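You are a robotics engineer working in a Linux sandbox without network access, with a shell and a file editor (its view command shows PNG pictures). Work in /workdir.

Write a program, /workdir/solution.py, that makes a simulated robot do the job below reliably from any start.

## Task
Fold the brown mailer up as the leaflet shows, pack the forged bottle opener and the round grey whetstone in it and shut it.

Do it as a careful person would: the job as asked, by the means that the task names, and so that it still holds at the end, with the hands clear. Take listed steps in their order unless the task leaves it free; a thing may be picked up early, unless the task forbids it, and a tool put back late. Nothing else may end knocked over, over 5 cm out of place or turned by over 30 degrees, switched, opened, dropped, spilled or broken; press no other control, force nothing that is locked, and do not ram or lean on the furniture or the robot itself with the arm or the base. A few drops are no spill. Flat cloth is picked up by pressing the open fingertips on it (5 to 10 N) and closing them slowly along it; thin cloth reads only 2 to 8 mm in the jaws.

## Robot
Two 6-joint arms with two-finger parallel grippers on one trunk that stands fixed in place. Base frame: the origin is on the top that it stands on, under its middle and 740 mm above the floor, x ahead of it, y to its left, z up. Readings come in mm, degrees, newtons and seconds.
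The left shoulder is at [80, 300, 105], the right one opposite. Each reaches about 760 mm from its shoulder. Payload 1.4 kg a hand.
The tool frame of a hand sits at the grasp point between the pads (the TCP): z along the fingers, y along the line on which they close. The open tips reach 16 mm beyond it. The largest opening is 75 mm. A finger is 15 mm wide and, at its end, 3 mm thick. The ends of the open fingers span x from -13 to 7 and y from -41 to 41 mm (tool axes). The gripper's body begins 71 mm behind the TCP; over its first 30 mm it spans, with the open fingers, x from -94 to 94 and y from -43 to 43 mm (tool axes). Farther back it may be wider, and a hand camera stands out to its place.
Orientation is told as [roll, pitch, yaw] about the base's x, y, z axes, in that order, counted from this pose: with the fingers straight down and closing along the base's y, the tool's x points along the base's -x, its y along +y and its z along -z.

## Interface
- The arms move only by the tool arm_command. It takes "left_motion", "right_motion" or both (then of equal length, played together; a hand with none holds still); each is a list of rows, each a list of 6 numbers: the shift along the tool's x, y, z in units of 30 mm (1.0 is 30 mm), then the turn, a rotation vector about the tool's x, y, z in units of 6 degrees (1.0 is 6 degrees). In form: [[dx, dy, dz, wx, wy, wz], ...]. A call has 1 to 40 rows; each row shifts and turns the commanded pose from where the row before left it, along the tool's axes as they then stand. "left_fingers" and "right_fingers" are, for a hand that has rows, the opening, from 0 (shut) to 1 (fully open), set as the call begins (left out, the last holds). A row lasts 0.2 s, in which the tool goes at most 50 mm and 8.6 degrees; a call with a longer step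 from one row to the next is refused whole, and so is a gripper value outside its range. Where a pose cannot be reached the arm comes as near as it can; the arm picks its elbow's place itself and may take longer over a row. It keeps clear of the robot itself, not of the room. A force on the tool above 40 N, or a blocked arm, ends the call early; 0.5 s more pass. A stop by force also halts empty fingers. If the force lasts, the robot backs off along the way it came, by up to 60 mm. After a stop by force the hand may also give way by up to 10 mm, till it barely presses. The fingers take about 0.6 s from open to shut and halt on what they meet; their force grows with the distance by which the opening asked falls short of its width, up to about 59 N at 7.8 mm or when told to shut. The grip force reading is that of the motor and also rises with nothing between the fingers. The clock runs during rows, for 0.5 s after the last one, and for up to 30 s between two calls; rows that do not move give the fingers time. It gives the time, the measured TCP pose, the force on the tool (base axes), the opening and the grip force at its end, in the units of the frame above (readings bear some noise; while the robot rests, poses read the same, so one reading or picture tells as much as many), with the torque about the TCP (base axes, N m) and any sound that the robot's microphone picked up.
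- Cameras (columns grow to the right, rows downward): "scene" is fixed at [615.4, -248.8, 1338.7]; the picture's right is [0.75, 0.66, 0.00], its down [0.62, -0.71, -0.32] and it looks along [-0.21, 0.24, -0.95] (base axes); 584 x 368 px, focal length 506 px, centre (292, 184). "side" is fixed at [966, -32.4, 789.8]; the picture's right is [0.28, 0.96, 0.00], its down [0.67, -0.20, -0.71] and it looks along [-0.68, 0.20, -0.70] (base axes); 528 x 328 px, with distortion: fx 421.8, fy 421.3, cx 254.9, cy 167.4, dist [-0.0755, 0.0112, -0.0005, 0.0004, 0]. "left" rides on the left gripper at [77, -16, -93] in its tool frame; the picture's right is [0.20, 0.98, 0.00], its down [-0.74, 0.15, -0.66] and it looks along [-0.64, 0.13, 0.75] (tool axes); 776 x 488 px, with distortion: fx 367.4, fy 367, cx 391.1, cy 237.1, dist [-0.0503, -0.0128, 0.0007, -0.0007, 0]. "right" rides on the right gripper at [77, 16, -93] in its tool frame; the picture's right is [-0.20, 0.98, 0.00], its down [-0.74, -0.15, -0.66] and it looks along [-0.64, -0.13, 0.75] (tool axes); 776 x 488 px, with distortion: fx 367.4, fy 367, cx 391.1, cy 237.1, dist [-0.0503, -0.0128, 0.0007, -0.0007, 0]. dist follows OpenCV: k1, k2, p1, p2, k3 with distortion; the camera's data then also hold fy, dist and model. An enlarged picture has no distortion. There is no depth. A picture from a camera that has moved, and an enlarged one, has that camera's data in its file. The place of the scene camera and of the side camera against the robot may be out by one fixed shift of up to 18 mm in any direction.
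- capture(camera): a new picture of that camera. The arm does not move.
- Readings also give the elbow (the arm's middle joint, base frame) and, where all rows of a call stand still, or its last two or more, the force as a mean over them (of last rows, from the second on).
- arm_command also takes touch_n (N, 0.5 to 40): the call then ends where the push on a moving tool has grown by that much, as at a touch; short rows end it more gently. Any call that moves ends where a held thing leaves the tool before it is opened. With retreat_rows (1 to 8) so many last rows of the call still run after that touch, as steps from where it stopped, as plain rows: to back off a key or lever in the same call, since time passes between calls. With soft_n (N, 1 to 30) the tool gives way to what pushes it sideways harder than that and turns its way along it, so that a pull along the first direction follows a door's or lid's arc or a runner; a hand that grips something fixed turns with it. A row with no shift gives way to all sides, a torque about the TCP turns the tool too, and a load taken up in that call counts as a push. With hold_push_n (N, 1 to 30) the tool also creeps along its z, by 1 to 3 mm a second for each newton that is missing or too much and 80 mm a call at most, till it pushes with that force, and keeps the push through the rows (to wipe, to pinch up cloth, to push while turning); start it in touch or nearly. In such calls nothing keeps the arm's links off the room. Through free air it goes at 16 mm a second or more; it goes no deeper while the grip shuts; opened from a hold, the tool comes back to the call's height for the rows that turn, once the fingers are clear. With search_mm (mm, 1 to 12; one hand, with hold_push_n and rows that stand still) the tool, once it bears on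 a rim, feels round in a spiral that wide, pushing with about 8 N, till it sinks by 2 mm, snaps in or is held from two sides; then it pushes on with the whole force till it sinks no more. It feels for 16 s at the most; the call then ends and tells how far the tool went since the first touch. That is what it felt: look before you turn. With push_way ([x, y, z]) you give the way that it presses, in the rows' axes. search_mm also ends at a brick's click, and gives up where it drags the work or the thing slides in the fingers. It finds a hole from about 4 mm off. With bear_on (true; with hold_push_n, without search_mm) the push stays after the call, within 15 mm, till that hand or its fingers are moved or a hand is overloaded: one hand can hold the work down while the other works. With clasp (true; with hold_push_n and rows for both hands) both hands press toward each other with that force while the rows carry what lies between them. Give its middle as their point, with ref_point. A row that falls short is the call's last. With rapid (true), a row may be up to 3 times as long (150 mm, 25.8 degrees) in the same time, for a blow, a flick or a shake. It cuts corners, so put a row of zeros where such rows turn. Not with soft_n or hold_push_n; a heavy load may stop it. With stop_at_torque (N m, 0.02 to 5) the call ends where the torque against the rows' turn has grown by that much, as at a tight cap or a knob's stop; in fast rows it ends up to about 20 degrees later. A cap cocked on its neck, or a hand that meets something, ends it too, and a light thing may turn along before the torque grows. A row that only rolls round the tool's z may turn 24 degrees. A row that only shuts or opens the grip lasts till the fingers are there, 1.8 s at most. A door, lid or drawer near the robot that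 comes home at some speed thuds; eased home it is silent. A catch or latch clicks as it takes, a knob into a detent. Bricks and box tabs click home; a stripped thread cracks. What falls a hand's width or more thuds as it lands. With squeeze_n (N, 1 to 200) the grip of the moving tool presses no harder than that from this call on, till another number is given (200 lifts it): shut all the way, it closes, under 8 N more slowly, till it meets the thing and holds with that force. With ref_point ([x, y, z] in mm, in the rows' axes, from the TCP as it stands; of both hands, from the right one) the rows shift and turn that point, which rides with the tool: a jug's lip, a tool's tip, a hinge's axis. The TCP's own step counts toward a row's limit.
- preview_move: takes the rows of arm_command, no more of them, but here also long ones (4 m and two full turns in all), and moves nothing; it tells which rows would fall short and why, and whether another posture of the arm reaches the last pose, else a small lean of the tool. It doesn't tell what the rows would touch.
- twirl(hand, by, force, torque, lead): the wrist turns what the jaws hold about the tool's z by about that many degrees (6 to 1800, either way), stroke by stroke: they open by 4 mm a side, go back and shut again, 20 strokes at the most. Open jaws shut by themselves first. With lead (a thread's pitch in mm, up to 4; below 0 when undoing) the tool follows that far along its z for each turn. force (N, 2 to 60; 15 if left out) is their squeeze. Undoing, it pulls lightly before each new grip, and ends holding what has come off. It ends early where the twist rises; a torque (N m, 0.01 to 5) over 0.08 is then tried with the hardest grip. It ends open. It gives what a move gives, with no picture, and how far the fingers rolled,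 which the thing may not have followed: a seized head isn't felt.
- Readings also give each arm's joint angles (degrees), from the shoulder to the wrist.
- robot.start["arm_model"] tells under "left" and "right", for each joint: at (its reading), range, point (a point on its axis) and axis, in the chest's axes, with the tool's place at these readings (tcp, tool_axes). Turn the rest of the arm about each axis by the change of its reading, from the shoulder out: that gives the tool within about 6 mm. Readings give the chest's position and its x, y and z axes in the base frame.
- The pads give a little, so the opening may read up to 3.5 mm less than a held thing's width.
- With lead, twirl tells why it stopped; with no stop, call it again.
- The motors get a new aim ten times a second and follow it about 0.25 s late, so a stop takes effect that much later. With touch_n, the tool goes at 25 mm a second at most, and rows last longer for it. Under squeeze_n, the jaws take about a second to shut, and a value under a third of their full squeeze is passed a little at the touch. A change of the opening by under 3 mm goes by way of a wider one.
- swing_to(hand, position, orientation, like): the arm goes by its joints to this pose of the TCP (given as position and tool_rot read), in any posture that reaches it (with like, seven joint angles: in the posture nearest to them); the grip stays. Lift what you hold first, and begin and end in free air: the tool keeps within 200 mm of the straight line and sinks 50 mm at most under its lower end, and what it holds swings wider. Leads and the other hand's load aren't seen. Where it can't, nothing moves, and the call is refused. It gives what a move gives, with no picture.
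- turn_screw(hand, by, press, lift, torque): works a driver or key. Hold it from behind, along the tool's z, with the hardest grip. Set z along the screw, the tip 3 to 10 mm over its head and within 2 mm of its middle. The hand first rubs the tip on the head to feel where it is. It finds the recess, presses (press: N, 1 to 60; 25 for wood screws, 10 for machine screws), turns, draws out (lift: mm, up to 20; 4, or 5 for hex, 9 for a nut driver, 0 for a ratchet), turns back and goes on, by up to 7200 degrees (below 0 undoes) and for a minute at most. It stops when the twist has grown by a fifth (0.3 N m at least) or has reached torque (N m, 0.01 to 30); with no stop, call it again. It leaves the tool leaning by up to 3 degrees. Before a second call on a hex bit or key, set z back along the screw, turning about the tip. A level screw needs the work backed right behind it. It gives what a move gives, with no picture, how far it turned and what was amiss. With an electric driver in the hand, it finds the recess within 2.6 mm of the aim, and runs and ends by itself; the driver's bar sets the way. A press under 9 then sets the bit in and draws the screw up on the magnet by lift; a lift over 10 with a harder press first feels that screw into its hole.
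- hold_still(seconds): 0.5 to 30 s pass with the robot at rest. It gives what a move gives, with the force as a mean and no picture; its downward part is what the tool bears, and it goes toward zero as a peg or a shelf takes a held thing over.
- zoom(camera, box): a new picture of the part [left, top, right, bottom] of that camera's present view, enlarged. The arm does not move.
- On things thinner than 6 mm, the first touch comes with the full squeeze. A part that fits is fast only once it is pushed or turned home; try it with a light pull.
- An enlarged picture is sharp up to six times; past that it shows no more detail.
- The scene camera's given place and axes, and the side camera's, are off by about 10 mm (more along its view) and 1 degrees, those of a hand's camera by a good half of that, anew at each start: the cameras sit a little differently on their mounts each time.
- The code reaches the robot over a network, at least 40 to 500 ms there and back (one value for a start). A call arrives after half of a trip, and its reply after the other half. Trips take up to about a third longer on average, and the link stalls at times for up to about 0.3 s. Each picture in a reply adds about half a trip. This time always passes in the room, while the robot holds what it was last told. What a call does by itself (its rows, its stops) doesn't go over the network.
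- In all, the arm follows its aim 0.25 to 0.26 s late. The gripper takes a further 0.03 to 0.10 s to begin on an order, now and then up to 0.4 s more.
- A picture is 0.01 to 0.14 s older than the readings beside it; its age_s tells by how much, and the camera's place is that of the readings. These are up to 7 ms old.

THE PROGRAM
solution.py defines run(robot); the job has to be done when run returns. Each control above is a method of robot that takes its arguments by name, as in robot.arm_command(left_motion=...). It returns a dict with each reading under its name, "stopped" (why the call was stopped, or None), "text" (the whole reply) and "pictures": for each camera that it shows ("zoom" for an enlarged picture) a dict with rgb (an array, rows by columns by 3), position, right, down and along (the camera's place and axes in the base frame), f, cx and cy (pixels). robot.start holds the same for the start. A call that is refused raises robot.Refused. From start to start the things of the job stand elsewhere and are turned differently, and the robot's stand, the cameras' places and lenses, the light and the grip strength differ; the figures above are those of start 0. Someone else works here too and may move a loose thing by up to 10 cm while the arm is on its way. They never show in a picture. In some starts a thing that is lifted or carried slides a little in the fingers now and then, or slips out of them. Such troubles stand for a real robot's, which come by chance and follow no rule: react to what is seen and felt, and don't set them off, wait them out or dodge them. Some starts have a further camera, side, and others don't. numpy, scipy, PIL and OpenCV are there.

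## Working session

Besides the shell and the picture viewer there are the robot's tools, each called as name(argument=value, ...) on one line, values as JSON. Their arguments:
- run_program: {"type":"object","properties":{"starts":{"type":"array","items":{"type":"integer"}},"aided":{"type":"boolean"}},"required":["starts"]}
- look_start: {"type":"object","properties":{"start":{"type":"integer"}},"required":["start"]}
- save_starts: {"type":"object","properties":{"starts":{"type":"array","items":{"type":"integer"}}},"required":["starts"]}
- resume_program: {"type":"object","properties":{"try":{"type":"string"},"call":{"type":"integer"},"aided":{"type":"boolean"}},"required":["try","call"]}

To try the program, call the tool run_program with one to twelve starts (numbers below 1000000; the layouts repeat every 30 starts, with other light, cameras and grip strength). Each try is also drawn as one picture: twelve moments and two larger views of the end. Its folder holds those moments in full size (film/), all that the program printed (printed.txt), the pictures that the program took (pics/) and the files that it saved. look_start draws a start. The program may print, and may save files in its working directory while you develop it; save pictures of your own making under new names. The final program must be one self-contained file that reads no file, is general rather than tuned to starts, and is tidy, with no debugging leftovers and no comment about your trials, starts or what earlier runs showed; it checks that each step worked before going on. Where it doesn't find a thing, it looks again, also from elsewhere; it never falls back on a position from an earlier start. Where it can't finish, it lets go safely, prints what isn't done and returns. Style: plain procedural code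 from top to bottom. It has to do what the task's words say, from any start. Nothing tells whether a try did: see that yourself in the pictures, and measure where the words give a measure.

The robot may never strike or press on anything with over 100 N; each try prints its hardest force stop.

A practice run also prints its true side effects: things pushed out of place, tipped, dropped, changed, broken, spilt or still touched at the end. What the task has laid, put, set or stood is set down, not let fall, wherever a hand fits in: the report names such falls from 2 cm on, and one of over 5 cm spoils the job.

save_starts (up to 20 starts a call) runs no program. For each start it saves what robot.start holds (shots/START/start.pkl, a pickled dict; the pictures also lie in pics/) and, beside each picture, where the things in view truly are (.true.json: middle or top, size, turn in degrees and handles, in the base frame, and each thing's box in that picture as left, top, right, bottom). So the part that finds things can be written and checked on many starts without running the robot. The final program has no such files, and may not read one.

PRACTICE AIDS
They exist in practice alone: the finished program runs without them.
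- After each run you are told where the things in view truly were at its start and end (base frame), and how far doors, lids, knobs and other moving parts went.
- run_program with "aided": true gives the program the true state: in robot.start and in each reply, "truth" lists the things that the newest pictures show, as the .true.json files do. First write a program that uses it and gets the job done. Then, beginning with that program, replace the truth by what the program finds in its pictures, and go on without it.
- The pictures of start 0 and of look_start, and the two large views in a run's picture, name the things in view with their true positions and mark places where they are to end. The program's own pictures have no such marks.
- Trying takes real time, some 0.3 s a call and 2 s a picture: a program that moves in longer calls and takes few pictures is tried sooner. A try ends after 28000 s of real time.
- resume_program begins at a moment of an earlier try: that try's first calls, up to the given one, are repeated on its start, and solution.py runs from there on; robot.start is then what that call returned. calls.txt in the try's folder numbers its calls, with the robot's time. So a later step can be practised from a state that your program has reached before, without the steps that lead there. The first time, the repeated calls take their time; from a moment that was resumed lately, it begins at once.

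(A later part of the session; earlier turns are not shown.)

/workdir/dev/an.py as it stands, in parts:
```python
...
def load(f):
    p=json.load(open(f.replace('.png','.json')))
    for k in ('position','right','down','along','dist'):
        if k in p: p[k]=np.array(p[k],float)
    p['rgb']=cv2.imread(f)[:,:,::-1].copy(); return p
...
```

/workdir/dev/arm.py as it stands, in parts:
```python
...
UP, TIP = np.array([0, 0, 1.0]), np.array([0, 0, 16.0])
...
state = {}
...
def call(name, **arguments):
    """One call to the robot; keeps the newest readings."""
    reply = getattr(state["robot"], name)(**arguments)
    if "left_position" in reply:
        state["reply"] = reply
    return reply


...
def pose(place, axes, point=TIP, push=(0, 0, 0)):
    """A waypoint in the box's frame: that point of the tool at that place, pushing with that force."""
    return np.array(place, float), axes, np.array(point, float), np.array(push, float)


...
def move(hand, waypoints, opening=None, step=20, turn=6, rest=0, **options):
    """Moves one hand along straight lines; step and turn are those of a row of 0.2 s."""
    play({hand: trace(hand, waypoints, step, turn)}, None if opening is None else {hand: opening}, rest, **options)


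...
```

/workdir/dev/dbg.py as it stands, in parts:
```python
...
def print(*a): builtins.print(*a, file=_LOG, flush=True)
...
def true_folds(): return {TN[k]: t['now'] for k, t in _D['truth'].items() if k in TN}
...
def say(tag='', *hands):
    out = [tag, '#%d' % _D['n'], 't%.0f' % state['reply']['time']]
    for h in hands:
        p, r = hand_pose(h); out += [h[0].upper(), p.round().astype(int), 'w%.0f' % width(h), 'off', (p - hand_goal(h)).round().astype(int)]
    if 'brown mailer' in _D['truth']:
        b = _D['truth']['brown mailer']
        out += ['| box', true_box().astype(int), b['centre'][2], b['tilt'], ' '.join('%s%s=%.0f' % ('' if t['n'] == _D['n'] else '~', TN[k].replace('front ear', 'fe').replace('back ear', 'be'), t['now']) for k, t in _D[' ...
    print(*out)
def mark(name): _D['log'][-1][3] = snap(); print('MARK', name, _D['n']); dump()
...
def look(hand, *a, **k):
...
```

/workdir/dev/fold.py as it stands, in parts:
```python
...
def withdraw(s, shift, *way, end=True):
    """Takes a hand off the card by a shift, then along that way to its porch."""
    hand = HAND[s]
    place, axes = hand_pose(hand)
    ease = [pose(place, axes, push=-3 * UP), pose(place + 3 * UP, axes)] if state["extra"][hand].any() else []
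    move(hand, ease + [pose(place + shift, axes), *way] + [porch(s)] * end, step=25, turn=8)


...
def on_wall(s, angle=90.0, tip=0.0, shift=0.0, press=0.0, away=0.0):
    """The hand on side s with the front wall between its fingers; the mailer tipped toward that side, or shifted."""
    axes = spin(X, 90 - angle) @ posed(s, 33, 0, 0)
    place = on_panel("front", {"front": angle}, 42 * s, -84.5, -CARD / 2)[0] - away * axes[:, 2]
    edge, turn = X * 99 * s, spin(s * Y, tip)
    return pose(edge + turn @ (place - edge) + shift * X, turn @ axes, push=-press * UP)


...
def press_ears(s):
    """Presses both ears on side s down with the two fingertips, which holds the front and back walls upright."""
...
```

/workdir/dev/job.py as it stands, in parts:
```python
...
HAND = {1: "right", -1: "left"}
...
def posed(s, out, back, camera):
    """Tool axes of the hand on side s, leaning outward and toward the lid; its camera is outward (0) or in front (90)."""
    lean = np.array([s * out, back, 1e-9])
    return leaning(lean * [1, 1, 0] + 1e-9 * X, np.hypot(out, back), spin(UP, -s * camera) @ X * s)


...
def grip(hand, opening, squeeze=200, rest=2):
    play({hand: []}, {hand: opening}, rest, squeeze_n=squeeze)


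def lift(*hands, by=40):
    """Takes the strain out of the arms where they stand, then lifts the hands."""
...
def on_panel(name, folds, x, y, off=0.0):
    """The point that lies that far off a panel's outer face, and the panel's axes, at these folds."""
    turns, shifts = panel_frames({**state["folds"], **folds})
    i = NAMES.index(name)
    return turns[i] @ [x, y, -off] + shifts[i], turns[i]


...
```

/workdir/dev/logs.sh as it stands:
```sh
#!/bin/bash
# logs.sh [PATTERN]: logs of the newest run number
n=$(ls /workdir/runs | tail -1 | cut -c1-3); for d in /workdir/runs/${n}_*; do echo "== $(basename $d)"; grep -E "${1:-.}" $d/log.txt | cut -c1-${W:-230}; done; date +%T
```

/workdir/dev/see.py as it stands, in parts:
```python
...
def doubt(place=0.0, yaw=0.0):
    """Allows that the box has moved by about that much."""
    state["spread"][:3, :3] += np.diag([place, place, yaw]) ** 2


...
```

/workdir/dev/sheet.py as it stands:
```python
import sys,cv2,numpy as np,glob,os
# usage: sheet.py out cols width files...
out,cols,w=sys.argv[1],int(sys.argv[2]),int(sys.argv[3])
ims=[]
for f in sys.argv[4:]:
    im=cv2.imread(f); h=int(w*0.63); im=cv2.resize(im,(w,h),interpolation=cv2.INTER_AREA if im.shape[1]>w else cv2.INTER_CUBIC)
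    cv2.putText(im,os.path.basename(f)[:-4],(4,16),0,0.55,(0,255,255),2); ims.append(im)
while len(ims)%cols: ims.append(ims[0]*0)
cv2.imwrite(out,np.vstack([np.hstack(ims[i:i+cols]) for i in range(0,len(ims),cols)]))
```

```bash
cd /workdir; W=250 dev/logs.sh
```

```text
== 040_start26
   look left 169 good 296 0.71 chg [ 0.6  1.5 -0.3 -5.1  0.7 -7.2] box [241.    1.6 -90.2] dq [ 1.4 -0.8  2.  -1.   1.3  0.3] front=73(0)
holding #172 t308 L [-45 -54  31] w2 off [-3 -2 -3] | box [247   4 -89] 2.0 0 front=90 fe+=78 fe-=79 be-=78 back=74 be+=77
   look right 175 good 434 0.82 chg [ 3.1  0.5 -0.5 -2.8 -3.2 -5.4] box [241.9  54.1 -88.7] dq [-0.8  0.6  0.8 -0.1 -0.6 -0.3] back=74(0)
shifted #175 t311 R [277  -9  60] w59 off [ 2 -1 -1] | box [247  56 -89] 4.0 2 front=89 fe+=78 fe-=79 be-=78 back=74 ~be+=77
tipped #176 t313 L [-62 -50  55] w2 off [-2  3  2] | box [251  65 -87] 50.0 24 front=90 inner-=4 fe+=78 top-=5 fe-=79 outer-=16 be-=78 back=74 ~be+=77
lowered #178 t318 R [195  -5  41] w59 off [ 2  0 -1] | box [247  60 -87] 2.0 0 front=91 ~inner-=4 fe+=86 top-=1 fe-=79 outer-=3 be-=78 back=74 outer+=36 inner+=7 top+=8 be+=77
upright #179 t320 R [154  -4  71] w59 off [1 0 0] | box [247  60 -87] 2.0 0 front=91 ~inner-=4 fe+=88 top-=1 fe-=79 outer-=3 be-=78 back=74 outer+=62 inner+=7 top+=8 be+=79
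upright #180 t322 R [108  -6  70] w59 off [ 6 -2 -5] | box [247  60 -87] 2.0 0 front=91 ~inner-=4 fe+=90 top-=1 fe-=79 outer-=3 be-=78 back=74 outer+=90 inner+=10 top+=14 be+=90
over #181 t323 R [94 -6 60] w60 off [ 5 -3 -4] | box [247  60 -87] 2.0 0 front=91 ~inner-=4 fe+=90 top-=1 fe-=79 outer-=3 be-=78 back=74 outer+=90 inner+=12 top+=56 be+=95
over #182 t324 R [88 -5 49] w60 off [ 3 -3  0] | box [247  60 -87] 2.0 0 front=91 ~inner-=4 fe+=90 top-=1 fe-=79 outer-=3 be-=78 back=74 outer+=90 inner+=34 top+=67 be+=99
caught #183 t325 R [85 -5 51] w52 off [ 0 -3  0] | box [247  60 -87] 2.0 0 front=91 ~inner-=4 fe+=90 top-=1 fe-=79 outer-=3 be-=78 back=74 outer+=90 inner+=35 top+=68 be+=100
MARK over+ 183
eased #185 t328 R [84 -5 51] w52 off [ 0 -2  0] | box [247  61 -87] 2.0 0 front=82 ~inner-=4 fe+=90 top-=1 fe-=79 outer-=3 be-=78 back=74 outer+=90 inner+=33 top+=68 be+=99
let go #186 t330 R [84 -5 51] w52 off [ 0 -2  0] | box [247  61 -87] 2.0 0 front=82 ~inner-=4 fe+=90 top-=1 fe-=79 outer-=3 be-=78 back=74 outer+=90 inner+=33 top+=68 be+=99
   look left 188 good 233 0.53 chg [ 0.1 -0.7  0.8  5.  -1.6  4.3] box [242.8  56.3 -89.6] dq [ 1.7 -0.9  1.3 -1.   1.   0.7] front=79(1) back=74(1) front ear-=83(2) back ear-=80(1)
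   look left 190 good 216 0.52 chg [-0.1 -0.3 -0.   1.9  1.5 -0.7] box [241.6  57.3 -89.6] dq [ 1.6 -0.8  1.4 -1.2  0.8  0.6] front=82(1) back=74(0) front ear-=82(1) back ear-=81(1)
landed #191 t335 L [-104    1   53] w49 off [-4 -3 -2] | box [247  61 -87] 2.0 0 ~front=82 inner-=1 fe+=90 top-=1 fe-=79 outer-=3 be-=76 ~back=74 outer+=90 inner+=32 top+=69 be+=98
pressed #192 t336 L [-105   -2   49] w37 off [-4 -4 -2] | box [247  61 -87] 2.0 0 ~front=82 inner-=1 fe+=90 top-=1 fe-=78 outer-=3 be-=76 ~back=74 outer+=90 inner+=31 top+=70 be+=90
pressed #193 t337 L [-106   -3   45] w23 off [-6 -3 -1] | box [247  61 -87] 2.0 0 ~front=82 inner-=1 fe+=90 top-=1 fe-=78 outer-=3 be-=76 ~back=74 outer+=90 inner+=31 top+=70 be+=90
MARK pressed+ 193
pinch #194 t338 R [78 -3 50] w43 off [-6  0  5] | box [247  61 -87] 2.0 0 ~front=82 inner-=1 fe+=89 top-=1 fe-=78 outer-=3 be-=76 ~back=74 outer+=88 inner+=31 top+=78 be+=89
pinch #195 t339 R [78 -2 47] w32 off [-7  2  7] | box [248  61 -87] 2.0 0 ~front=82 inner-=1 fe+=89 top-=1 fe-=78 outer-=3 be-=76 ~back=74 outer+=87 inner+=34 top+=90 be+=89
pinch #196 t340 R [79 -3 42] w27 off [-8  2  6] | box [247  61 -87] 2.0 0 ~front=82 inner-=1 fe+=89 top-=1 fe-=78 outer-=3 be-=76 ~back=74 outer+=88 inner+=38 top+=98 be+=89
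   REMARK 197 ['stopped in row 2 (right hand): the held thing left the tool; the commanded pose is now the measured one']
pinch #198 t343 R [84 -1 36] w20 off [-6  3  3] | box [247  60 -87] 2.0 0 ~front=82 inner-=1 fe+=89 top-=1 fe-=77 outer-=3 be-=75 ~back=74 outer+=89 inner+=58 top+=98 be+=89
pinch #199 t344 R [83 -3 36] w17 off [-10   2   5] | box [247  60 -87] 2.0 0 ~front=82 inner-=1 fe+=89 top-=1 fe-=77 outer-=3 be-=75 ~back=74 outer+=89 inner+=63 top+=98 be+=89
pinch #200 t345 R [83 -3 36] w17 off [-8  2  6] | box [247  60 -87] 2.0 0 ~front=82 inner-=1 fe+=89 top-=1 fe-=77 outer-=3 be-=75 ~back=74 outer+=89 inner+=63 top+=98 be+=89
MARK pinched+ 200
hard #201 t346 R [83 -4 36] w17 off [-8  1  6] | box [247  60 -87] 2.0 0 ~front=82 inner-=1 fe+=90 top-=1 fe-=78 outer-=3 be-=75 ~back=74 outer+=90 inner+=68 top+=92 be+=90
opened #202 t347 R [86 -2 31] w26 off [-5  3  2] | box [247  55 -87] 2.0 0 ~front=82 inner-=1 fe+=89 top-=1 fe-=77 outer-=3 be-=74 ~back=74 outer+=89 inner+=57 top+=96 be+=89
MARK side+ 202
19:11:57
```

```bash
cd /workdir; cat > dev/e22.py <<'E'
def fine(tag, t='+'):
    F=true_folds(); print('      ', tag, ' '.join('%s=%.1f'%(k,F[k+t]) for k in ('outer','top','inner')), 'grip', state['reply']['right_grip_force'], state['reply']['right_width'])
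def trial():
    s=1; hand='right'; tag='+'
    def finger(outer, curl, out, front, opening=60.0, push=0.0, off=2.0):
        folds = {"outer" + tag: outer, "top" + tag: min(curl * 0.5, 60), "inner" + tag: curl - min(curl * 0.5, 60)}
        place, panel = on_panel("inner" + tag, folds, 196 * s, -5, off)
        axes = posed(s, out, -front, 90)
        return pose(place, axes, TIP + Y * np.sign(-s * axes[0, 1]) * opening / 2, push * panel[:, 2])
    move(HAND[-s], [on_wall(-s), on_wall(-s, 82)], rest=1)
    grip(HAND[-s], 20)
    move(HAND[-s], [on_wall(-s, 82, away=60)], step=15); say("let go", hand)
    for row in ((90, 116, 22, 26, 41), (90, 132, 16, 26, 34), (90, 146, 12, 26, 27), (90, 158, 8, 26, 20)):
        move(hand, [finger(*row, off=0)], row[4], step=8, rest=1, squeeze_n=15); say("pinch", hand); fine('')
    state["folds"].update({"front": 80, "outer" + tag: 90, "top" + tag: 50, "inner" + tag: 100, "front ear" + tag: 90, "back ear" + tag: 90})
    mark('jam')
    press_ears(-s); fine('pressed'); call('capture', camera='left'); call('capture', camera='right'); mark('pressed')
    for w, q in ((16, 15), (12, 15), (0, 15), (0, 200)):
        move(hand, [finger(90, 172, 8, 26, 14, off=0)], w, rest=2, squeeze_n=q); say("pinch", hand); fine('')
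    call('capture', camera='left'); call('capture', camera='right')
    move(hand, [finger(90, 180, -12, 26, 9, off=0)], rest=2); say('rolled', hand); fine('')
    grip(hand, 26); say("opened", hand); fine('')
E
python3 dev/build.py e22 040_start26:183
```

```text
040_start26 call 183 arm_command
```

resume_program(try="040_start26", call=183, aided=true)

```text
start 26: the program ran to its end; ended at 351 s after 26 calls; force stops 0; side effects: post box left front ear is still touched; post box left back ear is still touched; post box right inner is still touched; picture: runs/041_start26/film.png
truly, at the start (base frame, mm): brown mailer middle [181.0, 28.0, 2.0], turned 66.0 degrees; forged bottle opener middle [218.0, -428.0, 9.0], turned -115.0 degrees; brown mailer inside top [177.0, 30.0, 3.0], turned 66.0 degrees; round grey whetstone middle [204.0, 360.0, 9.0], turned 132.0 degrees; brown mailer right inner wall middle [260.0, 204.0, 2.0], turned to 0.0 degrees (shut 90.0, open 0.0); brown mailer right wall top middle [247.0, 175.0, 2.0], turned to 0.0 degrees (shut 90.0, open 0.0); brown mailer right front ear middle [302.0, 103.0, 2.0], turned to -0.0 degrees (shut 90.0, open 0.0); brown mailer right outer wall middle [233.0, 145.0, 2.0], turned to -0.0 degrees (shut 90.0, open 0.0); brown mailer right back ear middle [155.0, 169.0, 2.0], turned to 0.0 degrees (shut 90.0, open 0.0); brown mailer front wall middle [255.0, -5.0, 2.0], turned to -0.0 degrees (shut 90.0, open 0.0); brown mailer right lid wing middle [77.0, 194.0, 2.0], turned to 0.0 degrees (shut 90.0, open 0.0); brown mailer left front ear middle [206.0, -112.0, 2.0], turned to -0.0 degrees (shut 90.0, open 0.0); brown mailer left inner wall middle [101.0, -148.0, 2.0],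 turned to 0.0 degrees (shut 90.0, open 0.0); brown mailer back wall middle [106.0, 62.0, 2.0], turned to -0.0 degrees (shut 90.0, open 0.0); brown mailer left wall top middle [115.0, -118.0, 2.0], turned to 0.0 degrees (shut 90.0, open 0.0); brown mailer left outer wall middle [128.0, -89.0, 2.0], turned to -0.0 degrees (shut 90.0, open 0.0)
truly, at the end (base frame, mm): brown mailer middle [248.0, 64.0, 2.0], turned -89.0 degrees; forged bottle opener middle [218.0, -428.0, 9.0], turned -115.0 degrees; brown mailer inside top [252.0, 64.0, 3.0], turned -89.0 degrees; round grey whetstone middle [204.0, 360.0, 9.0], turned 132.0 degrees; brown mailer right wall top middle [250.0, -31.0, 62.0], turned to 73.6 degrees (shut 90.0, open 0.0); brown mailer right inner wall middle [250.0, -28.0, 33.0], turned to 105.5 degrees (shut 90.0, open 0.0); brown mailer right outer wall middle [250.0, -35.0, 31.0], turned to 89.7 degrees (shut 90.0, open 0.0); brown mailer right front ear middle [219.0, -32.0, 31.0], turned to 89.5 degrees (shut 90.0, open 0.0); brown mailer left back ear middle [278.0, 164.0, 31.0], turned to 77.5 degrees (shut 90.0, open 0.0); brown mailer left front ear middle [213.0, 163.0, 31.0], turned to 76.6 degrees (shut 90.0, open 0.0); brown mailer right back ear middle [282.0, -31.0, 31.0], turned to 89.5 degrees (shut 90.0, open 0.0); brown mailer left outer wall middle [245.0, 192.0, 3.0], turned to 2.5 degrees (shut 90.0, open 0.0); brown mailer left wall top middle [244.0, 225.0, 4.0], turned to 1.0 degrees (shut 90.0, open 0.0); brown mailer left lid wing middle [305.0, 174.0, 112.0], turned to 0.3 degrees (shut 90.0, open 0.0); brown mailer left inner wall middle [243.0, 257.0, 7.0], turned to 1.1 degrees (shut 90.0, open 0.0); brown mailer right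 lid wing middle [311.0, -43.0, 112.0], turned to 0.2 degrees (shut 90.0, open 0.0)
truly, parts that move: brown mailer right inner wall turns from 90 (shut) to 0 (open) degrees: 0 at the start, 0 to 108.1 on the way, 105.5 at the end; brown mailer right wall top turns from 90 (shut) to 0 (open) degrees: 0 at the start, 0 to 76.1 on the way, 73.6 at the end; brown mailer right front ear turns from 90 (shut) to 0 (open) degrees: -0 at the start, -0 to 90.2 on the way, 89.5 at the end; brown mailer right outer wall turns from 90 (shut) to 0 (open) degrees: -0 at the start, -0 to 90.5 on the way, 89.7 at the end; brown mailer right back ear turns from 90 (shut) to 0 (open) degrees: 0 at the start, 0 to 99.8 on the way, 89.5 at the end; brown mailer front wall turns from 90 (shut) to 0 (open) degrees: -0 at the start, -0 to 90.8 on the way, 81.5 at the end; brown mailer right lid wing turns from 90 (shut) to 0 (open) degrees: 0 at the start, 0 to 0.2 on the way, 0.2 at the end; brown mailer left front ear turns from 90 (shut) to 0 (open) degrees: -0 at the start, -0 to 78.9 on the way, 76.6 at the end
```

```bash
cd /workdir; W=200 dev/logs.sh; ls runs/041_start26/pics
```

```text
== 041_start26
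let go #186 t330 R [84 -5 52] w52 off [ 0 -2  0] | box [248  61 -87] 2.0 0 fe-=79 front=82 inner+=33 top+=68 outer-=3 be-=78 fe+=90 outer+=90 top-=1 be+=99 ~inner-=4 back=74
pinch #187 t331 R [77 -3 52] w43 off [-6  0  8] | box [249  61 -87] 2.0 0 fe-=79 front=82 inner+=36 top+=68 outer-=3 be-=78 fe+=90 outer+=90 ~top-=1 be+=100 ~inner-=4 back=74
        outer=90.5 top=68.3 inner=35.6 grip 0.3 42.8
pinch #188 t332 R [72 -1 50] w32 off [-12   3  11] | box [250  62 -87] 2.0 0 fe-=79 front=82 inner+=50 top+=65 outer-=3 be-=78 fe+=90 outer+=90 ~top-=1 be+=98 ~inner-=4 back=74
        outer=90.4 top=65.0 inner=50.0 grip 1.9 32.1
pinch #189 t333 R [74 -1 49] w27 off [-13   4  13] | box [250  63 -87] 2.0 0 fe-=79 front=82 inner+=65 top+=62 outer-=3 be-=78 fe+=90 outer+=90 ~top-=1 be+=96 ~inner-=4 back=74
        outer=90.4 top=62.3 inner=65.0 grip 1.3 27.1
pinch #190 t334 R [76 -1 47] w21 off [-13   4  13] | box [250  63 -87] 2.0 0 fe-=79 front=82 inner+=86 top+=57 outer-=3 be-=78 fe+=90 outer+=90 ~top-=1 be+=94 ~inner-=4 back=74
        outer=90.1 top=57.4 inner=86.1 grip 4.6 20.7
MARK jam 190
   look left 192 good 230 0.59 chg [ 0.1 -0.9  0.3  8.  -3.9  3.8] box [243.4  57.6 -89.6] dq [ 2.1 -0.8  1.4 -1.1  0.8  0.7] front=80(1) back=75(1) front ear-=83(2) back ear-=80(1)
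   look left 194 good 213 0.57 chg [ 0.2 -0.5  0.2  1.7  1.  -1. ] box [242.6  58.3 -89.8] dq [ 1.9 -0.8  1.5 -1.4  0.6  0.5] front=81(1) back=75(0) front ear-=82(1) back ear-=81(1)
landed #195 t338 L [-104    0   52] w49 off [-4 -3 -3] | box [250  63 -87] 2.0 0 fe-=79 front=82 inner+=89 top+=56 outer-=3 be-=77 fe+=89 outer+=89 top-=1 be+=92 inner-=1 ~back=74
   REMARK 196 ['stopped in row 2 (right hand): the held thing left the tool; the commanded pose is now the measured one']
pressed #197 t340 L [-103    2   51] w37 off [-3  1  0] | box [250  63 -87] 2.0 0 fe-=79 front=82 inner+=89 top+=57 outer-=3 be-=80 fe+=89 outer+=89 top-=1 be+=91 inner-=1 ~back=74
pressed #198 t341 L [-105   -3   45] w23 off [-5 -3 -2] | box [250  63 -87] 2.0 0 fe-=76 ~front=82 inner+=89 top+=57 outer-=3 be-=78 fe+=89 outer+=89 top-=1 be+=89 inner-=1 ~back=74
       pressed outer=89.0 top=57.0 inner=89.2 grip 2.3 20.3
MARK pressed 200
pinch #201 t343 R [83  0 46] w14 off [-11   4  15] | box [250  63 -87] 2.0 0 fe-=76 ~front=82 inner+=100 top+=62 outer-=2 be-=78 fe+=89 outer+=89 top-=1 be+=89 inner-=1 ~back=74
        outer=88.6 top=62.4 inner=100.2 grip 2.9 14.5
   REMARK 202 ['stopped in row 3 (right hand): the held thing left the tool; the commanded pose is now the measured one']
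pinch #203 t346 R [84  0 44] w12 off [-9  5 12] | box [250  63 -87] 2.0 0 fe-=76 ~front=82 inner+=106 top+=65 outer-=2 be-=78 fe+=89 outer+=89 top-=1 be+=89 inner-=1 ~back=74
        outer=89.3 top=65.2 inner=105.5 grip 4.0 12.4
pinch #204 t347 R [84  0 43] w12 off [-9  5 12] | box [250  63 -87] 2.0 0 fe-=76 ~front=82 inner+=106 top+=66 outer-=2 be-=78 fe+=89 outer+=89 top-=1 be+=89 inner-=1 ~back=74
        outer=89.4 top=65.7 inner=106.3 grip 15.7 11.9
pinch #205 t348 R [84  1 43] w11 off [-9  5 12] | box [250  63 -87] 2.0 0 fe-=76 ~front=82 inner+=108 top+=66 outer-=2 be-=78 fe+=89 outer+=90 top-=1 be+=89 inner-=1 ~back=74
        outer=89.6 top=65.7 inner=108.0 grip 51.6 11.0
rolled #208 t350 R [83 -5 45] w10 off [-12   0  12] | box [247  65 -89] 4.0 2 fe-=79 ~front=82 inner+=104 top+=76 outer-=2 be-=80 fe+=90 outer+=90 top-=1 be+=90 inner-=1 ~back=74
        outer=90.4 top=76.1 inner=104.2 grip 48.2 10.5
opened #209 t351 R [92 -5 32] w26 off [-3  0 -1] | box [248  64 -89] 2.0 0 fe-=77 ~front=82 inner+=106 top+=74 outer-=2 be-=78 fe+=90 outer+=90 top-=1 be+=90 inner-=1 ~back=74
        outer=89.7 top=73.6 inner=105.5 grip 0.4 26.4
19:21:10
235_left.json
235_left.png
237_left.json
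237_left.png
242_left.json
242_left.png
243_right.json
243_right.png
249_left.json
249_left.png
251_right.json
251_right.png
```

```bash
cd /workdir; R=runs/041_start26/pics; python3 dev/sheet.py tmp/a.png 2 760 $R/242_left.png $R/243_right.png $R/249_left.png $R/251_right.png; python3 - <<'E'
import pickle
L=pickle.load(open('/workdir/runs/041_start26/log.pkl','rb'))
for l in L[-9:]: print(l[0], {k:v for k,v in l[2].items() if 'sound' in k or 'heard' in k}, [x for x in l[2]['text'].split('\n') if 'ound' in x or 'click' in x])
print(list(L[-1][2].keys()))
E
```

```text
201 {} []
202 {} []
203 {} []
204 {} []
205 {} []
206 {} []
207 {} []
208 {} []
209 {} []
['stopped', 'text', 'time', 'left_position', 'left_tool_rot', 'left_contact_force', 'left_mean force', 'left_torque', 'left_width', 'left_grip_force', 'left_joint angles', 'left_elbow', 'right_position', 'right_tool_rot', 'right_contact_force', 'right_mean force', 'right_torque', 'right_width', 'right_grip_force', 'right_joint angles', 'right_elbow', "right joints allow a turn about the tool's z of", 'chest position', 'chest axes', 'truth']
```

View /workdir/tmp/a.png

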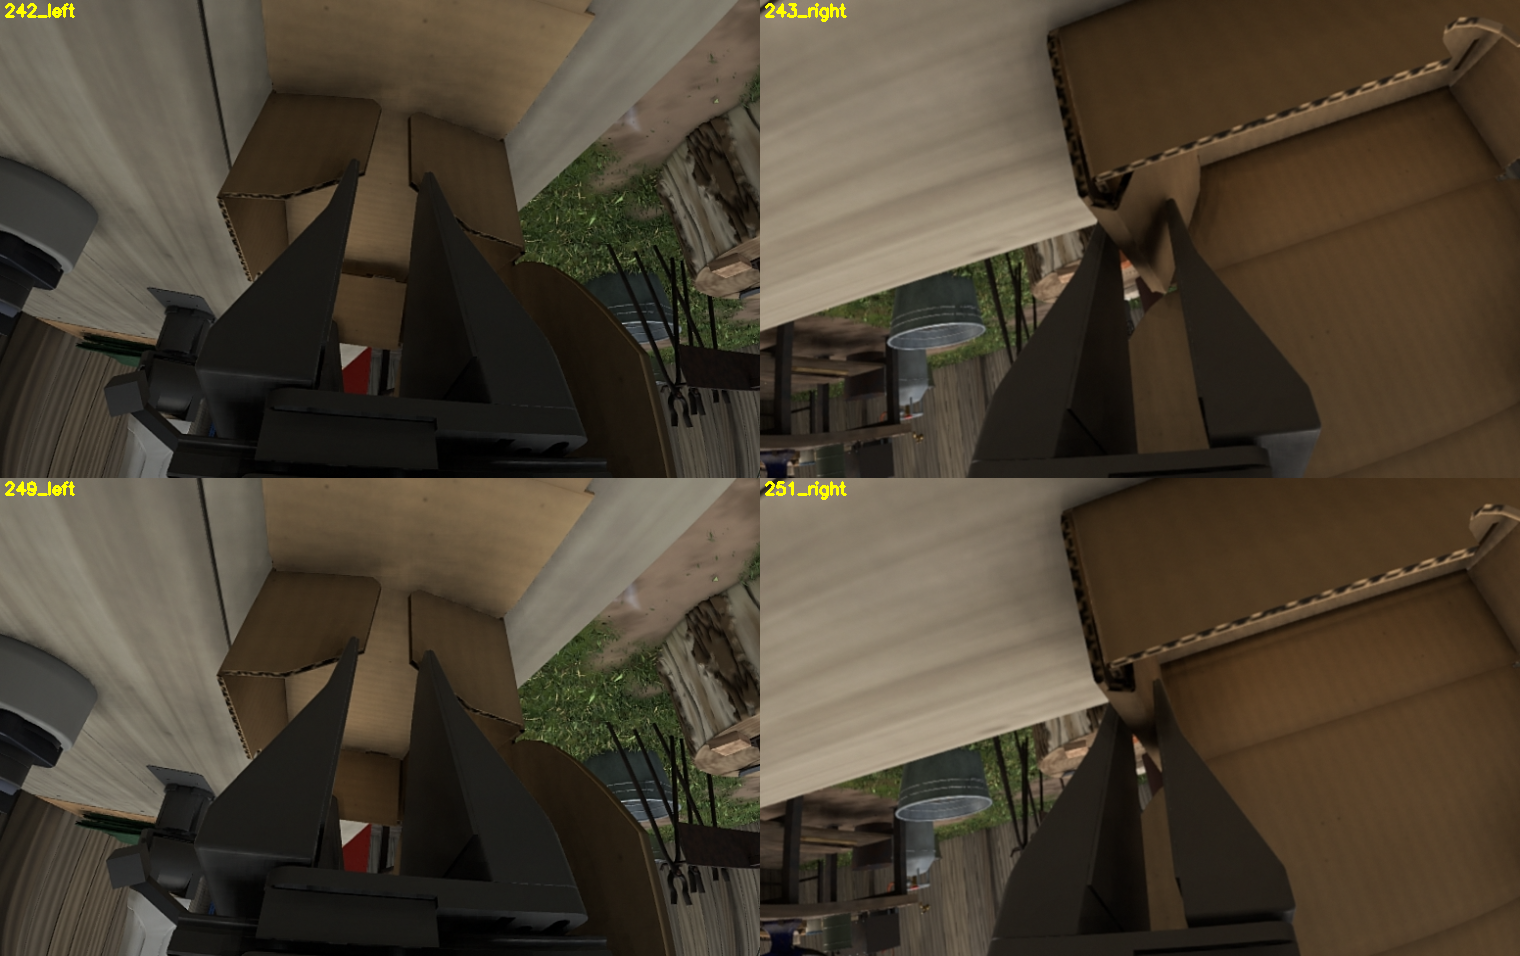

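```bash
cd /workdir; cat > dev/e23.py <<'E'
def fine(tag, t='+'):
    F=true_folds(); print('      ', tag, ' '.join('%s=%.1f'%(k,F[k+t]) for k in ('outer','top','inner')), 'grip', state['reply']['right_grip_force'], state['reply']['right_width'])
def trial():
    s=1; hand='right'; tag='+'
    state['folds'].update({'top+':74,'inner+':105,'outer+':90})
    A=posed(1,10,-20,90)
    move(hand,[pose([95,-20,90],A)]); say('up',hand); fine('')
    doubt(2,1); look(hand,{'top+':5,'inner+':5}); look('left',{'top+':5,'inner+':5})
    move(hand,[pose([94,-5,72],A)],0); look(hand)
    for f in (0,4,8,14,20):
        move(hand,[pose([94,-5,61],A,push=-f*UP)],step=5); say('press %d'%f,hand); fine('')
    move(hand,[pose([94,-5,63],A),pose([94,-20,90],A)],step=10); say('off',hand); fine(''); mark('home')
    withdraw(-1,[-10,0,40]); say('left off'); fine('')
    call('hold_still',seconds=10); say('later'); fine('')
    look(hand,{'front':6,'back':6}); look('left',{'front':6,'back':6}); say('later'); mark('side+')
E
python3 dev/build.py e23 041_start26:209
```

```text
041_start26 call 209 arm_command
```

resume_program(try="041_start26", call=209, aided=true)

```text
start 26: the program ran to its end; ended at 374 s after 15 calls; force stops 0; side effects: none; picture: runs/042_start26/film.png
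truly, at the start (base frame, mm): brown mailer middle [181.0, 28.0, 2.0], turned 66.0 degrees; forged bottle opener middle [218.0, -428.0, 9.0], turned -115.0 degrees; brown mailer inside top [177.0, 30.0, 3.0], turned 66.0 degrees; round grey whetstone middle [204.0, 360.0, 9.0], turned 132.0 degrees; brown mailer right inner wall middle [260.0, 204.0, 2.0], turned to 0.0 degrees (shut 90.0, open 0.0); brown mailer right wall top middle [247.0, 175.0, 2.0], turned to 0.0 degrees (shut 90.0, open 0.0); brown mailer right front ear middle [302.0, 103.0, 2.0], turned to -0.0 degrees (shut 90.0, open 0.0); brown mailer right outer wall middle [233.0, 145.0, 2.0], turned to -0.0 degrees (shut 90.0, open 0.0); brown mailer right back ear middle [155.0, 169.0, 2.0], turned to 0.0 degrees (shut 90.0, open 0.0); brown mailer front wall middle [255.0, -5.0, 2.0], turned to -0.0 degrees (shut 90.0, open 0.0); brown mailer right lid wing middle [77.0, 194.0, 2.0], turned to 0.0 degrees (shut 90.0, open 0.0); brown mailer left front ear middle [206.0, -112.0, 2.0], turned to -0.0 degrees (shut 90.0, open 0.0); brown mailer left inner wall middle [101.0, -148.0, 2.0], turned to 0.0 degrees (shut 90.0, open 0.0); brown mailer back wall middle [106.0, 62.0, 2.0], turned to -0.0 degrees (shut 90.0, open 0.0); brown mailer left wall top middle [115.0, -118.0, 2.0], turned to 0.0 degrees (shut 90.0, open 0.0); brown mailer left outer wall middle [128.0, -89.0, 2.0], turned to -0.0 degrees (shut 90.0, open 0.0)
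truly, at the end (base frame, mm): brown mailer middle [246.0, 60.0, 2.0], turned -89.0 degrees; forged bottle opener middle [218.0, -428.0, 9.0], turned -115.0 degrees; brown mailer inside top [250.0, 60.0, 3.0], turned -89.0 degrees; round grey whetstone middle [204.0, 360.0, 9.0], turned 132.0 degrees; brown mailer right wall top middle [248.0, -35.0, 62.0], turned to 73.5 degrees (shut 90.0, open 0.0); brown mailer right front ear middle [216.0, -35.0, 31.0], turned to 89.5 degrees (shut 90.0, open 0.0); brown mailer right inner wall middle [248.0, -31.0, 33.0], turned to 105.5 degrees (shut 90.0, open 0.0); brown mailer right outer wall middle [248.0, -38.0, 31.0], turned to 89.7 degrees (shut 90.0, open 0.0); brown mailer right lid wing middle [308.0, -47.0, 112.0], turned to 0.2 degrees (shut 90.0, open 0.0); brown mailer right back ear middle [279.0, -34.0, 31.0], turned to 89.5 degrees (shut 90.0, open 0.0); brown mailer left lid wing middle [304.0, 170.0, 112.0], turned to 0.3 degrees (shut 90.0, open 0.0); brown mailer left inner wall middle [243.0, 253.0, 7.0], turned to 1.1 degrees (shut 90.0, open 0.0); brown mailer left wall top middle [244.0, 221.0, 4.0], turned to 1.0 degrees (shut 90.0, open 0.0); brown mailer front wall middle [191.0, 59.0, 31.0], turned to 85.3 degrees (shut 90.0, open 0.0); brown mailer left front ear middle [212.0, 160.0, 31.0], turned to 76.4 degrees (shut 90.0, open 0.0); brown mailer left back ear middle [277.0, 161.0, 31.0], turned to 76.7 degrees (shut 90.0, open 0.0)
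truly, parts that move: brown mailer right inner wall turns from 90 (shut) to 0 (open) degrees: 0 at the start, 0 to 108.1 on the way, 105.5 at the end; brown mailer right wall top turns from 90 (shut) to 0 (open) degrees: 0 at the start, 0 to 76.1 on the way, 73.5 at the end; brown mailer right front ear turns from 90 (shut) to 0 (open) degrees: -0 at the start, -0 to 90.2 on the way, 89.5 at the end; brown mailer right outer wall turns from 90 (shut) to 0 (open) degrees: -0 at the start, -0 to 90.5 on the way, 89.7 at the end; brown mailer right back ear turns from 90 (shut) to 0 (open) degrees: 0 at the start, 0 to 99.8 on the way, 89.5 at the end; brown mailer front wall turns from 90 (shut) to 0 (open) degrees: -0 at the start, -0 to 90.8 on the way, 85.3 at the end; brown mailer right lid wing turns from 90 (shut) to 0 (open) degrees: 0 at the start, 0 to 0.2 on the way, 0.2 at the end; brown mailer left front ear turns from 90 (shut) to 0 (open) degrees: -0 at the start, -0 to 78.9 on the way, 76.4 at the end
```

```bash
cd /workdir; W=200 dev/logs.sh; python3 dev/sheet.py tmp/a.png 2 700 $(ls runs/042_start26/fit_*.jpg | tail -4)
```

```text
== 042_start26
up #210 t353 R [ 95 -21  90] w26 off [ 0 -1  0] | box [246  60 -89] 2.0 0 top+=74 fe+=90 outer+=90 inner+=106 fe-=76 ~front=82 be+=90 outer-=2 be-=77 top-=1 ~back=74 inner-=1
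        outer=89.7 top=73.5 inner=105.5 grip 0.0 26.3
   look right 211 good 148 0.50 chg [-1.2 -0.7  0.7  2.4  8.3 -8.2] box [238.3  57.  -91.1] dq [-1.4  1.4  1.5 -0.6 -1.2  0.3] top+=74(5) inner+=105(5)
   look left 212 FAILED
   look right 214 good 113 0.48 chg [-0.3  0.2 -0.1  1.8  0.   0.6] box [238.1  57.3 -91.1] dq [-1.6  1.2  1.6 -0.5 -1.4  0.2] 
press 0 #215 t355 R [96 -6 59] w0 off [ 2 -1 -2] | box [246  60 -89] 2.0 0 top+=74 fe+=90 outer+=90 inner+=106 fe-=76 ~front=82 be+=90 outer-=2 be-=77 top-=1 ~back=74 inner-=1
        outer=89.7 top=73.5 inner=105.5 grip 36.7 0.2
press 4 #216 t356 R [101 -10  54] w0 off [ 7 -5 -7] | box [246  60 -89] 2.0 0 top+=74 fe+=90 outer+=90 inner+=106 fe-=76 ~front=82 be+=90 outer-=2 be-=77 top-=1 ~back=74 inner-=1
        outer=89.7 top=73.5 inner=105.5 grip 36.7 0.2
press 8 #217 t357 R [111 -16  47] w0 off [ 17 -11 -14] | box [246  60 -89] 2.0 0 top+=74 fe+=90 outer+=90 inner+=106 fe-=76 ~front=82 be+=90 outer-=2 be-=77 top-=1 ~back=74 inner-=1
        outer=89.7 top=73.5 inner=105.5 grip 36.6 0.2
press 14 #218 t358 R [126 -27  34] w0 off [ 32 -22 -27] | box [246  60 -89] 2.0 0 top+=74 fe+=90 outer+=90 inner+=106 fe-=76 ~front=82 be+=90 outer-=2 be-=77 top-=1 ~back=74 inner-=1
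        outer=89.7 top=73.5 inner=105.5 grip 36.1 0.2
press 20 #219 t358 R [143 -38  22] w0 off [ 49 -33 -39] | box [246  60 -89] 2.0 0 top+=74 fe+=90 outer+=90 inner+=106 fe-=76 ~front=82 be+=90 outer-=2 be-=77 top-=1 back=86 inner-=1
        outer=89.7 top=73.5 inner=105.5 grip 36.7 0.2
off #220 t360 R [ 94 -20  90] w0 off [0 0 0] | box [246  60 -89] 2.0 0 top+=74 fe+=90 outer+=90 inner+=106 fe-=76 ~front=82 be+=90 outer-=2 be-=77 top-=1 ~back=86 inner-=1
        outer=89.7 top=73.5 inner=105.5 grip 36.5 0.2
MARK home 220
left off #221 t363 | box [246  60 -89] 2.0 0 top+=74 fe+=90 outer+=90 inner+=106 fe-=76 front=85 be+=90 ~outer-=2 be-=77 top-=1 ~back=86 inner-=1
        outer=89.7 top=73.5 inner=105.5 grip 36.6 0.2
later #222 t374 | box [246  60 -89] 2.0 0 top+=74 fe+=90 outer+=90 inner+=106 fe-=76 front=85 be+=90 ~outer-=2 be-=77 top-=1 ~back=86 inner-=1
        outer=89.7 top=73.5 inner=105.5 grip 36.9 0.2
   look right 223 good 141 0.45 chg [ 0.3 -0.1 -0.1  2.1  0.5 -0.4] box [237.9  57.2 -91.2] dq [-1.7  1.1  1.7 -0.4 -1.2  0.3] front=89(1) back=89(1)
   look left 224 good 341 0.61 chg [-0.8 -0.8  0.9 -0.8  1.4  0.3] box [237.4  56.1 -91.2] dq [ 1.8 -0.6  1.3 -1.1 -0.1  0.8] front=88(1) back=86(0)
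later #224 t374 | box [246  60 -89] 2.0 0 top+=74 fe+=90 outer+=90 inner+=106 fe-=76 front=85 be+=90 ~outer-=2 be-=77 top-=1 ~back=86 inner-=1
MARK side+ 224
19:23:26
```

View /workdir/tmp/a.png

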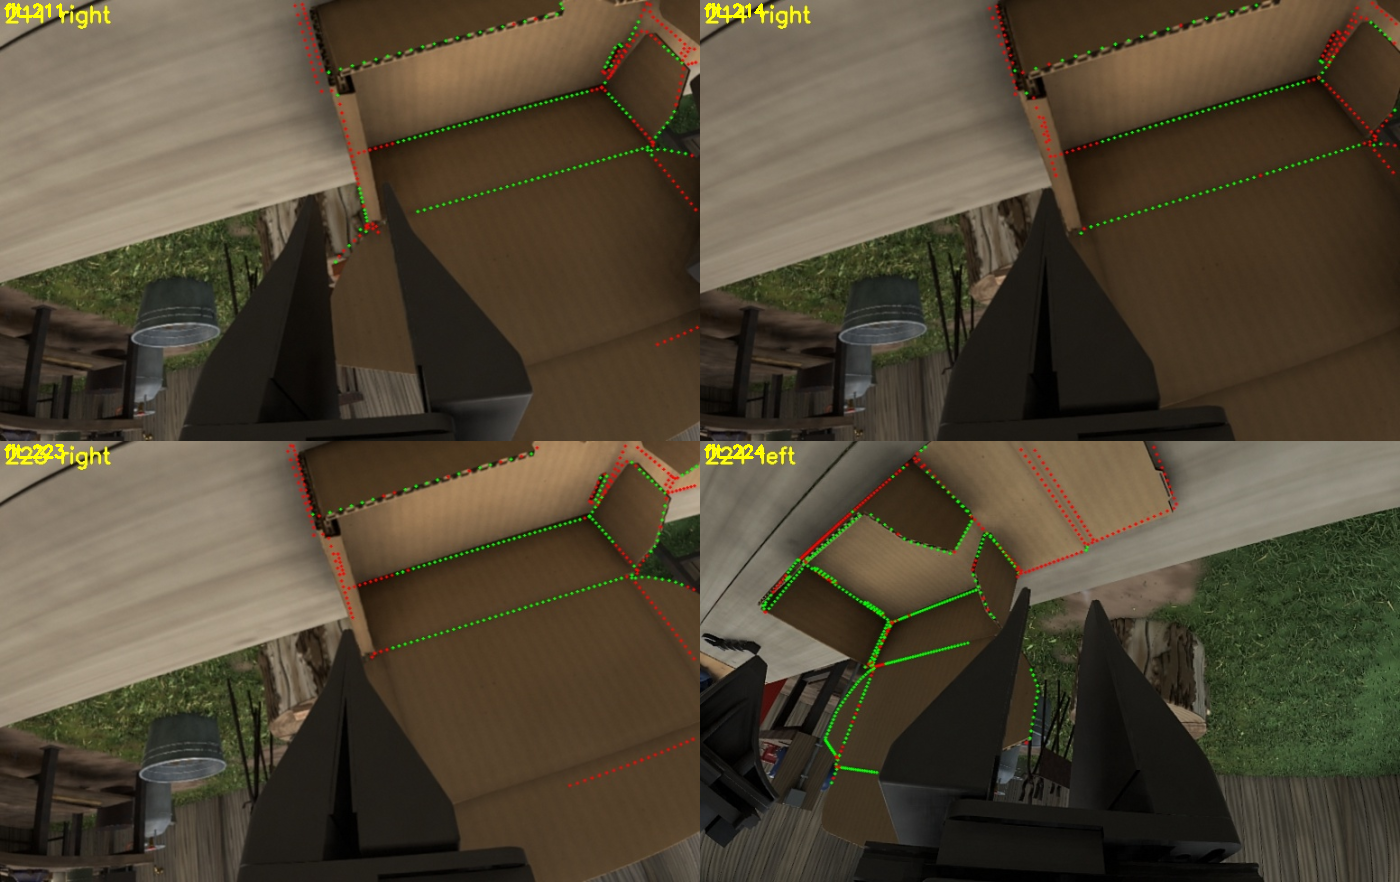

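```bash
cd /workdir; cat > dev/e23.py <<'E'
def fine(tag, t='+'):
    F=true_folds(); print('      ', tag, ' '.join('%s=%.1f'%(k,F[k+t]) for k in ('outer','top','inner')))
def trial():
    s=1; hand='right'; tag='+'
    A=posed(1,18,-6,0)
    state['folds'].update(front=86,back=86)
    move(hand,[pose([110,-10,110],A)],30); doubt(5,2); state['spread'][9:,9:]+=np.eye(6); look(hand,{'front':3,'back':3})
    move(hand,[pose([93,0,75],A)]); doubt(2,1); look(hand,{'front':3,'back':3})
    for f in (0,4,8,14,20):
        move(hand,[pose([92,0,61],A,push=-f*UP)],step=5); say('press %d'%f,hand); fine('')
    lift(hand); say('off',hand); fine('')
    call('hold_still',seconds=10); say('later'); fine('')
    look(hand,{'front':6,'back':6}); say('later'); mark('side+')
E
python3 dev/build.py e23 042_start26:224
```

```text
042_start26 call 224 capture
```

resume_program(try="042_start26", call=224, aided=true)

```text
start 26: the program ran to its end; ended at 396 s after 12 calls; force stops 0; side effects: none; picture: runs/043_start26/film.png
truly, at the start (base frame, mm): brown mailer middle [181.0, 28.0, 2.0], turned 66.0 degrees; forged bottle opener middle [218.0, -428.0, 9.0], turned -115.0 degrees; brown mailer inside top [177.0, 30.0, 3.0], turned 66.0 degrees; round grey whetstone middle [204.0, 360.0, 9.0], turned 132.0 degrees; brown mailer right inner wall middle [260.0, 204.0, 2.0], turned to 0.0 degrees (shut 90.0, open 0.0); brown mailer right wall top middle [247.0, 175.0, 2.0], turned to 0.0 degrees (shut 90.0, open 0.0); brown mailer right front ear middle [302.0, 103.0, 2.0], turned to -0.0 degrees (shut 90.0, open 0.0); brown mailer right outer wall middle [233.0, 145.0, 2.0], turned to -0.0 degrees (shut 90.0, open 0.0); brown mailer right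 back ear middle [155.0, 169.0, 2.0], turned to 0.0 degrees (shut 90.0, open 0.0); brown mailer front wall middle [255.0, -5.0, 2.0], turned to -0.0 degrees (shut 90.0, open 0.0); brown mailer right lid wing middle [77.0, 194.0, 2.0], turned to 0.0 degrees (shut 90.0, open 0.0); brown mailer left front ear middle [206.0, -112.0, 2.0], turned to -0.0 degrees (shut 90.0, open 0.0); brown mailer left inner wall middle [101.0, -148.0, 2.0], turned to 0.0 degrees (shut 90.0, open 0.0); brown mailer back wall middle [106.0, 62.0, 2.0], turned to -0.0 degrees (shut 90.0, open 0.0); brown mailer left wall top middle [115.0, -118.0, 2.0], turned to 0.0 degrees (shut 90.0, open 0.0); brown mailer left outer wall middle [128.0, -89.0, 2.0], turned to -0.0 degrees (shut 90.0, open 0.0)
truly, at the end (base frame, mm): brown mailer middle [246.0, 60.0, 2.0], turned -89.0 degrees; forged bottle opener middle [218.0, -428.0, 9.0], turned -115.0 degrees; brown mailer inside top [250.0, 60.0, 3.0], turned -89.0 degrees; brown mailer right wall top middle [248.0, -35.0, 61.0], turned to 74.7 degrees (shut 90.0, open 0.0); brown mailer right lid wing middle [310.0, -47.0, 111.0], turned to 0.2 degrees (shut 90.0, open 0.0); brown mailer right inner wall middle [248.0, -31.0, 33.0], turned to 104.4 degrees (shut 90.0, open 0.0); brown mailer right outer wall middle [248.0, -38.0, 31.0], turned to 89.7 degrees (shut 90.0, open 0.0); brown mailer right front ear middle [214.0, -35.0, 32.0], turned to 89.4 degrees (shut 90.0, open 0.0); brown mailer right back ear middle [280.0, -34.0, 32.0], turned to 89.4 degrees (shut 90.0, open 0.0); brown mailer left lid wing middle [307.0, 170.0, 111.0], turned to 0.3 degrees (shut 90.0, open 0.0); brown mailer left inner wall middle [243.0, 253.0, 7.0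], turned to 1.1 degrees (shut 90.0, open 0.0); brown mailer lid middle [309.0, 61.0, 111.0], turned to 0.1 degrees (shut 90.0, open 0.0); brown mailer left wall top middle [244.0, 221.0, 4.0], turned to 1.0 degrees (shut 90.0, open 0.0); brown mailer left front ear middle [211.0, 160.0, 32.0], turned to 76.4 degrees (shut 90.0, open 0.0); brown mailer left back ear middle [278.0, 161.0, 32.0], turned to 76.7 degrees (shut 90.0, open 0.0); brown mailer left outer wall middle [244.0, 188.0, 3.0], turned to 2.5 degrees (shut 90.0, open 0.0)
truly, parts that move: brown mailer right inner wall turns from 90 (shut) to 0 (open) degrees: 0 at the start, 0 to 105.5 on the way, 104.4 at the end; brown mailer right wall top turns from 90 (shut) to 0 (open) degrees: 0 at the start, 0 to 74.7 on the way, 74.7 at the end; brown mailer right front ear turns from 90 (shut) to 0 (open) degrees: -0 at the start, -0 to 89.5 on the way, 89.4 at the end; brown mailer right outer wall turns from 90 (shut) to 0 (open) degrees: -0 at the start, -0 to 89.8 on the way, 89.7 at the end; brown mailer right back ear turns from 90 (shut) to 0 (open) degrees: 0 at the start, 0 to 89.5 on the way, 89.4 at the end; brown mailer front wall turns from 90 (shut) to 0 (open) degrees: -0 at the start, -0 to 85.3 on the way, 82.6 at the end; brown mailer right lid wing turns from 90 (shut) to 0 (open) degrees: 0 at the start, 0 to 0.2 on the way, 0.2 at the end; brown mailer left front ear turns from 90 (shut) to 0 (open) degrees: -0 at the start, -0 to 76.6 on the way, 76.4 at the end
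```

```bash
cd /workdir; W=170 dev/logs.sh; python3 dev/sheet.py tmp/a.png 2 700 $(ls runs/043_start26/fit_*.jpg | tail -4)
```

```text
== 043_start26
   look right 226 good 256 0.57 chg [  1.   -0.3  -1.5   3.  -11.1   5.5] box [241.9  57.  -89.3] dq [-0.9 -0.2  1.7  0.7 -0.2  0.4] front=85(0) back=86(0)
   look right 228 good 236 0.59 chg [-0.2 -0.4  0.2  1.4 -1.   2.4] box [241.3  55.4 -89.7] dq [-0.8 -0.8  1.8  1.4 -0.   0.7] front=84(0) back=86(0)
press 0 #229 t380 R [93  0 63] w30 off [1 0 2] | box [246  60 -89] 2.0 0 ~be-=77 ~fe-=76 top+=74 ~outer-=2 top-=1 fe+=90 inner+=106 outer+=90 inner-=1 be+=90 back=85 fron
        outer=89.8 top=73.5 inner=105.5
press 4 #230 t381 R [93 -1 63] w30 off [ 1 -1  2] | box [246  60 -89] 2.0 0 ~be-=77 ~fe-=76 top+=74 ~outer-=2 top-=1 fe+=89 inner+=106 outer+=90 inner-=1 be+=90 back=85 f
        outer=89.7 top=73.5 inner=105.5
press 8 #231 t382 R [93 -2 63] w30 off [ 1 -2  2] | box [246  60 -89] 2.0 0 ~be-=77 ~fe-=76 top+=74 ~outer-=2 top-=1 fe+=89 inner+=106 outer+=90 inner-=1 be+=90 back=85 f
        outer=89.7 top=73.5 inner=105.5
press 14 #232 t383 R [93 -3 62] w30 off [ 1 -3  1] | box [246  60 -89] 2.0 0 ~be-=77 ~fe-=76 top+=74 ~outer-=2 top-=1 fe+=89 inner+=106 outer+=90 inner-=1 be+=90 back=85 
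        outer=89.7 top=73.5 inner=105.5
press 20 #233 t384 R [94 -4 62] w30 off [ 2 -4  1] | box [246  60 -89] 2.0 0 ~be-=77 ~fe-=76 top+=75 ~outer-=2 top-=1 fe+=89 inner+=104 outer+=90 inner-=1 be+=90 back=85 
        outer=89.7 top=74.6 inner=104.5
off #234 t386 R [ 94  -5 101] w30 off [ 0 -1  0] | box [246  60 -89] 2.0 0 be-=77 fe-=76 top+=75 ~outer-=2 top-=1 fe+=89 inner+=104 outer+=90 inner-=1 be+=89 ~back=85 ~fr
        outer=89.7 top=74.7 inner=104.4
later #235 t396 | box [246  60 -89] 2.0 0 be-=77 fe-=76 top+=75 ~outer-=2 top-=1 fe+=89 inner+=104 outer+=90 inner-=1 be+=89 ~back=85 ~front=83
        outer=89.7 top=74.7 inner=104.4
   look right 236 good 297 0.62 chg [ 0.  -0.3 -0.2  1.5  0.9  0.1] box [241.   55.2 -89.7] dq [-0.9 -0.9  1.9  1.5  0.2  0.8] front=81(0) back=85(0)
later #236 t396 | box [246  60 -89] 2.0 0 be-=77 fe-=76 top+=75 ~outer-=2 top-=1 fe+=89 inner+=104 outer+=90 inner-=1 be+=89 ~back=85 ~front=83
MARK side+ 236
19:25:27
```

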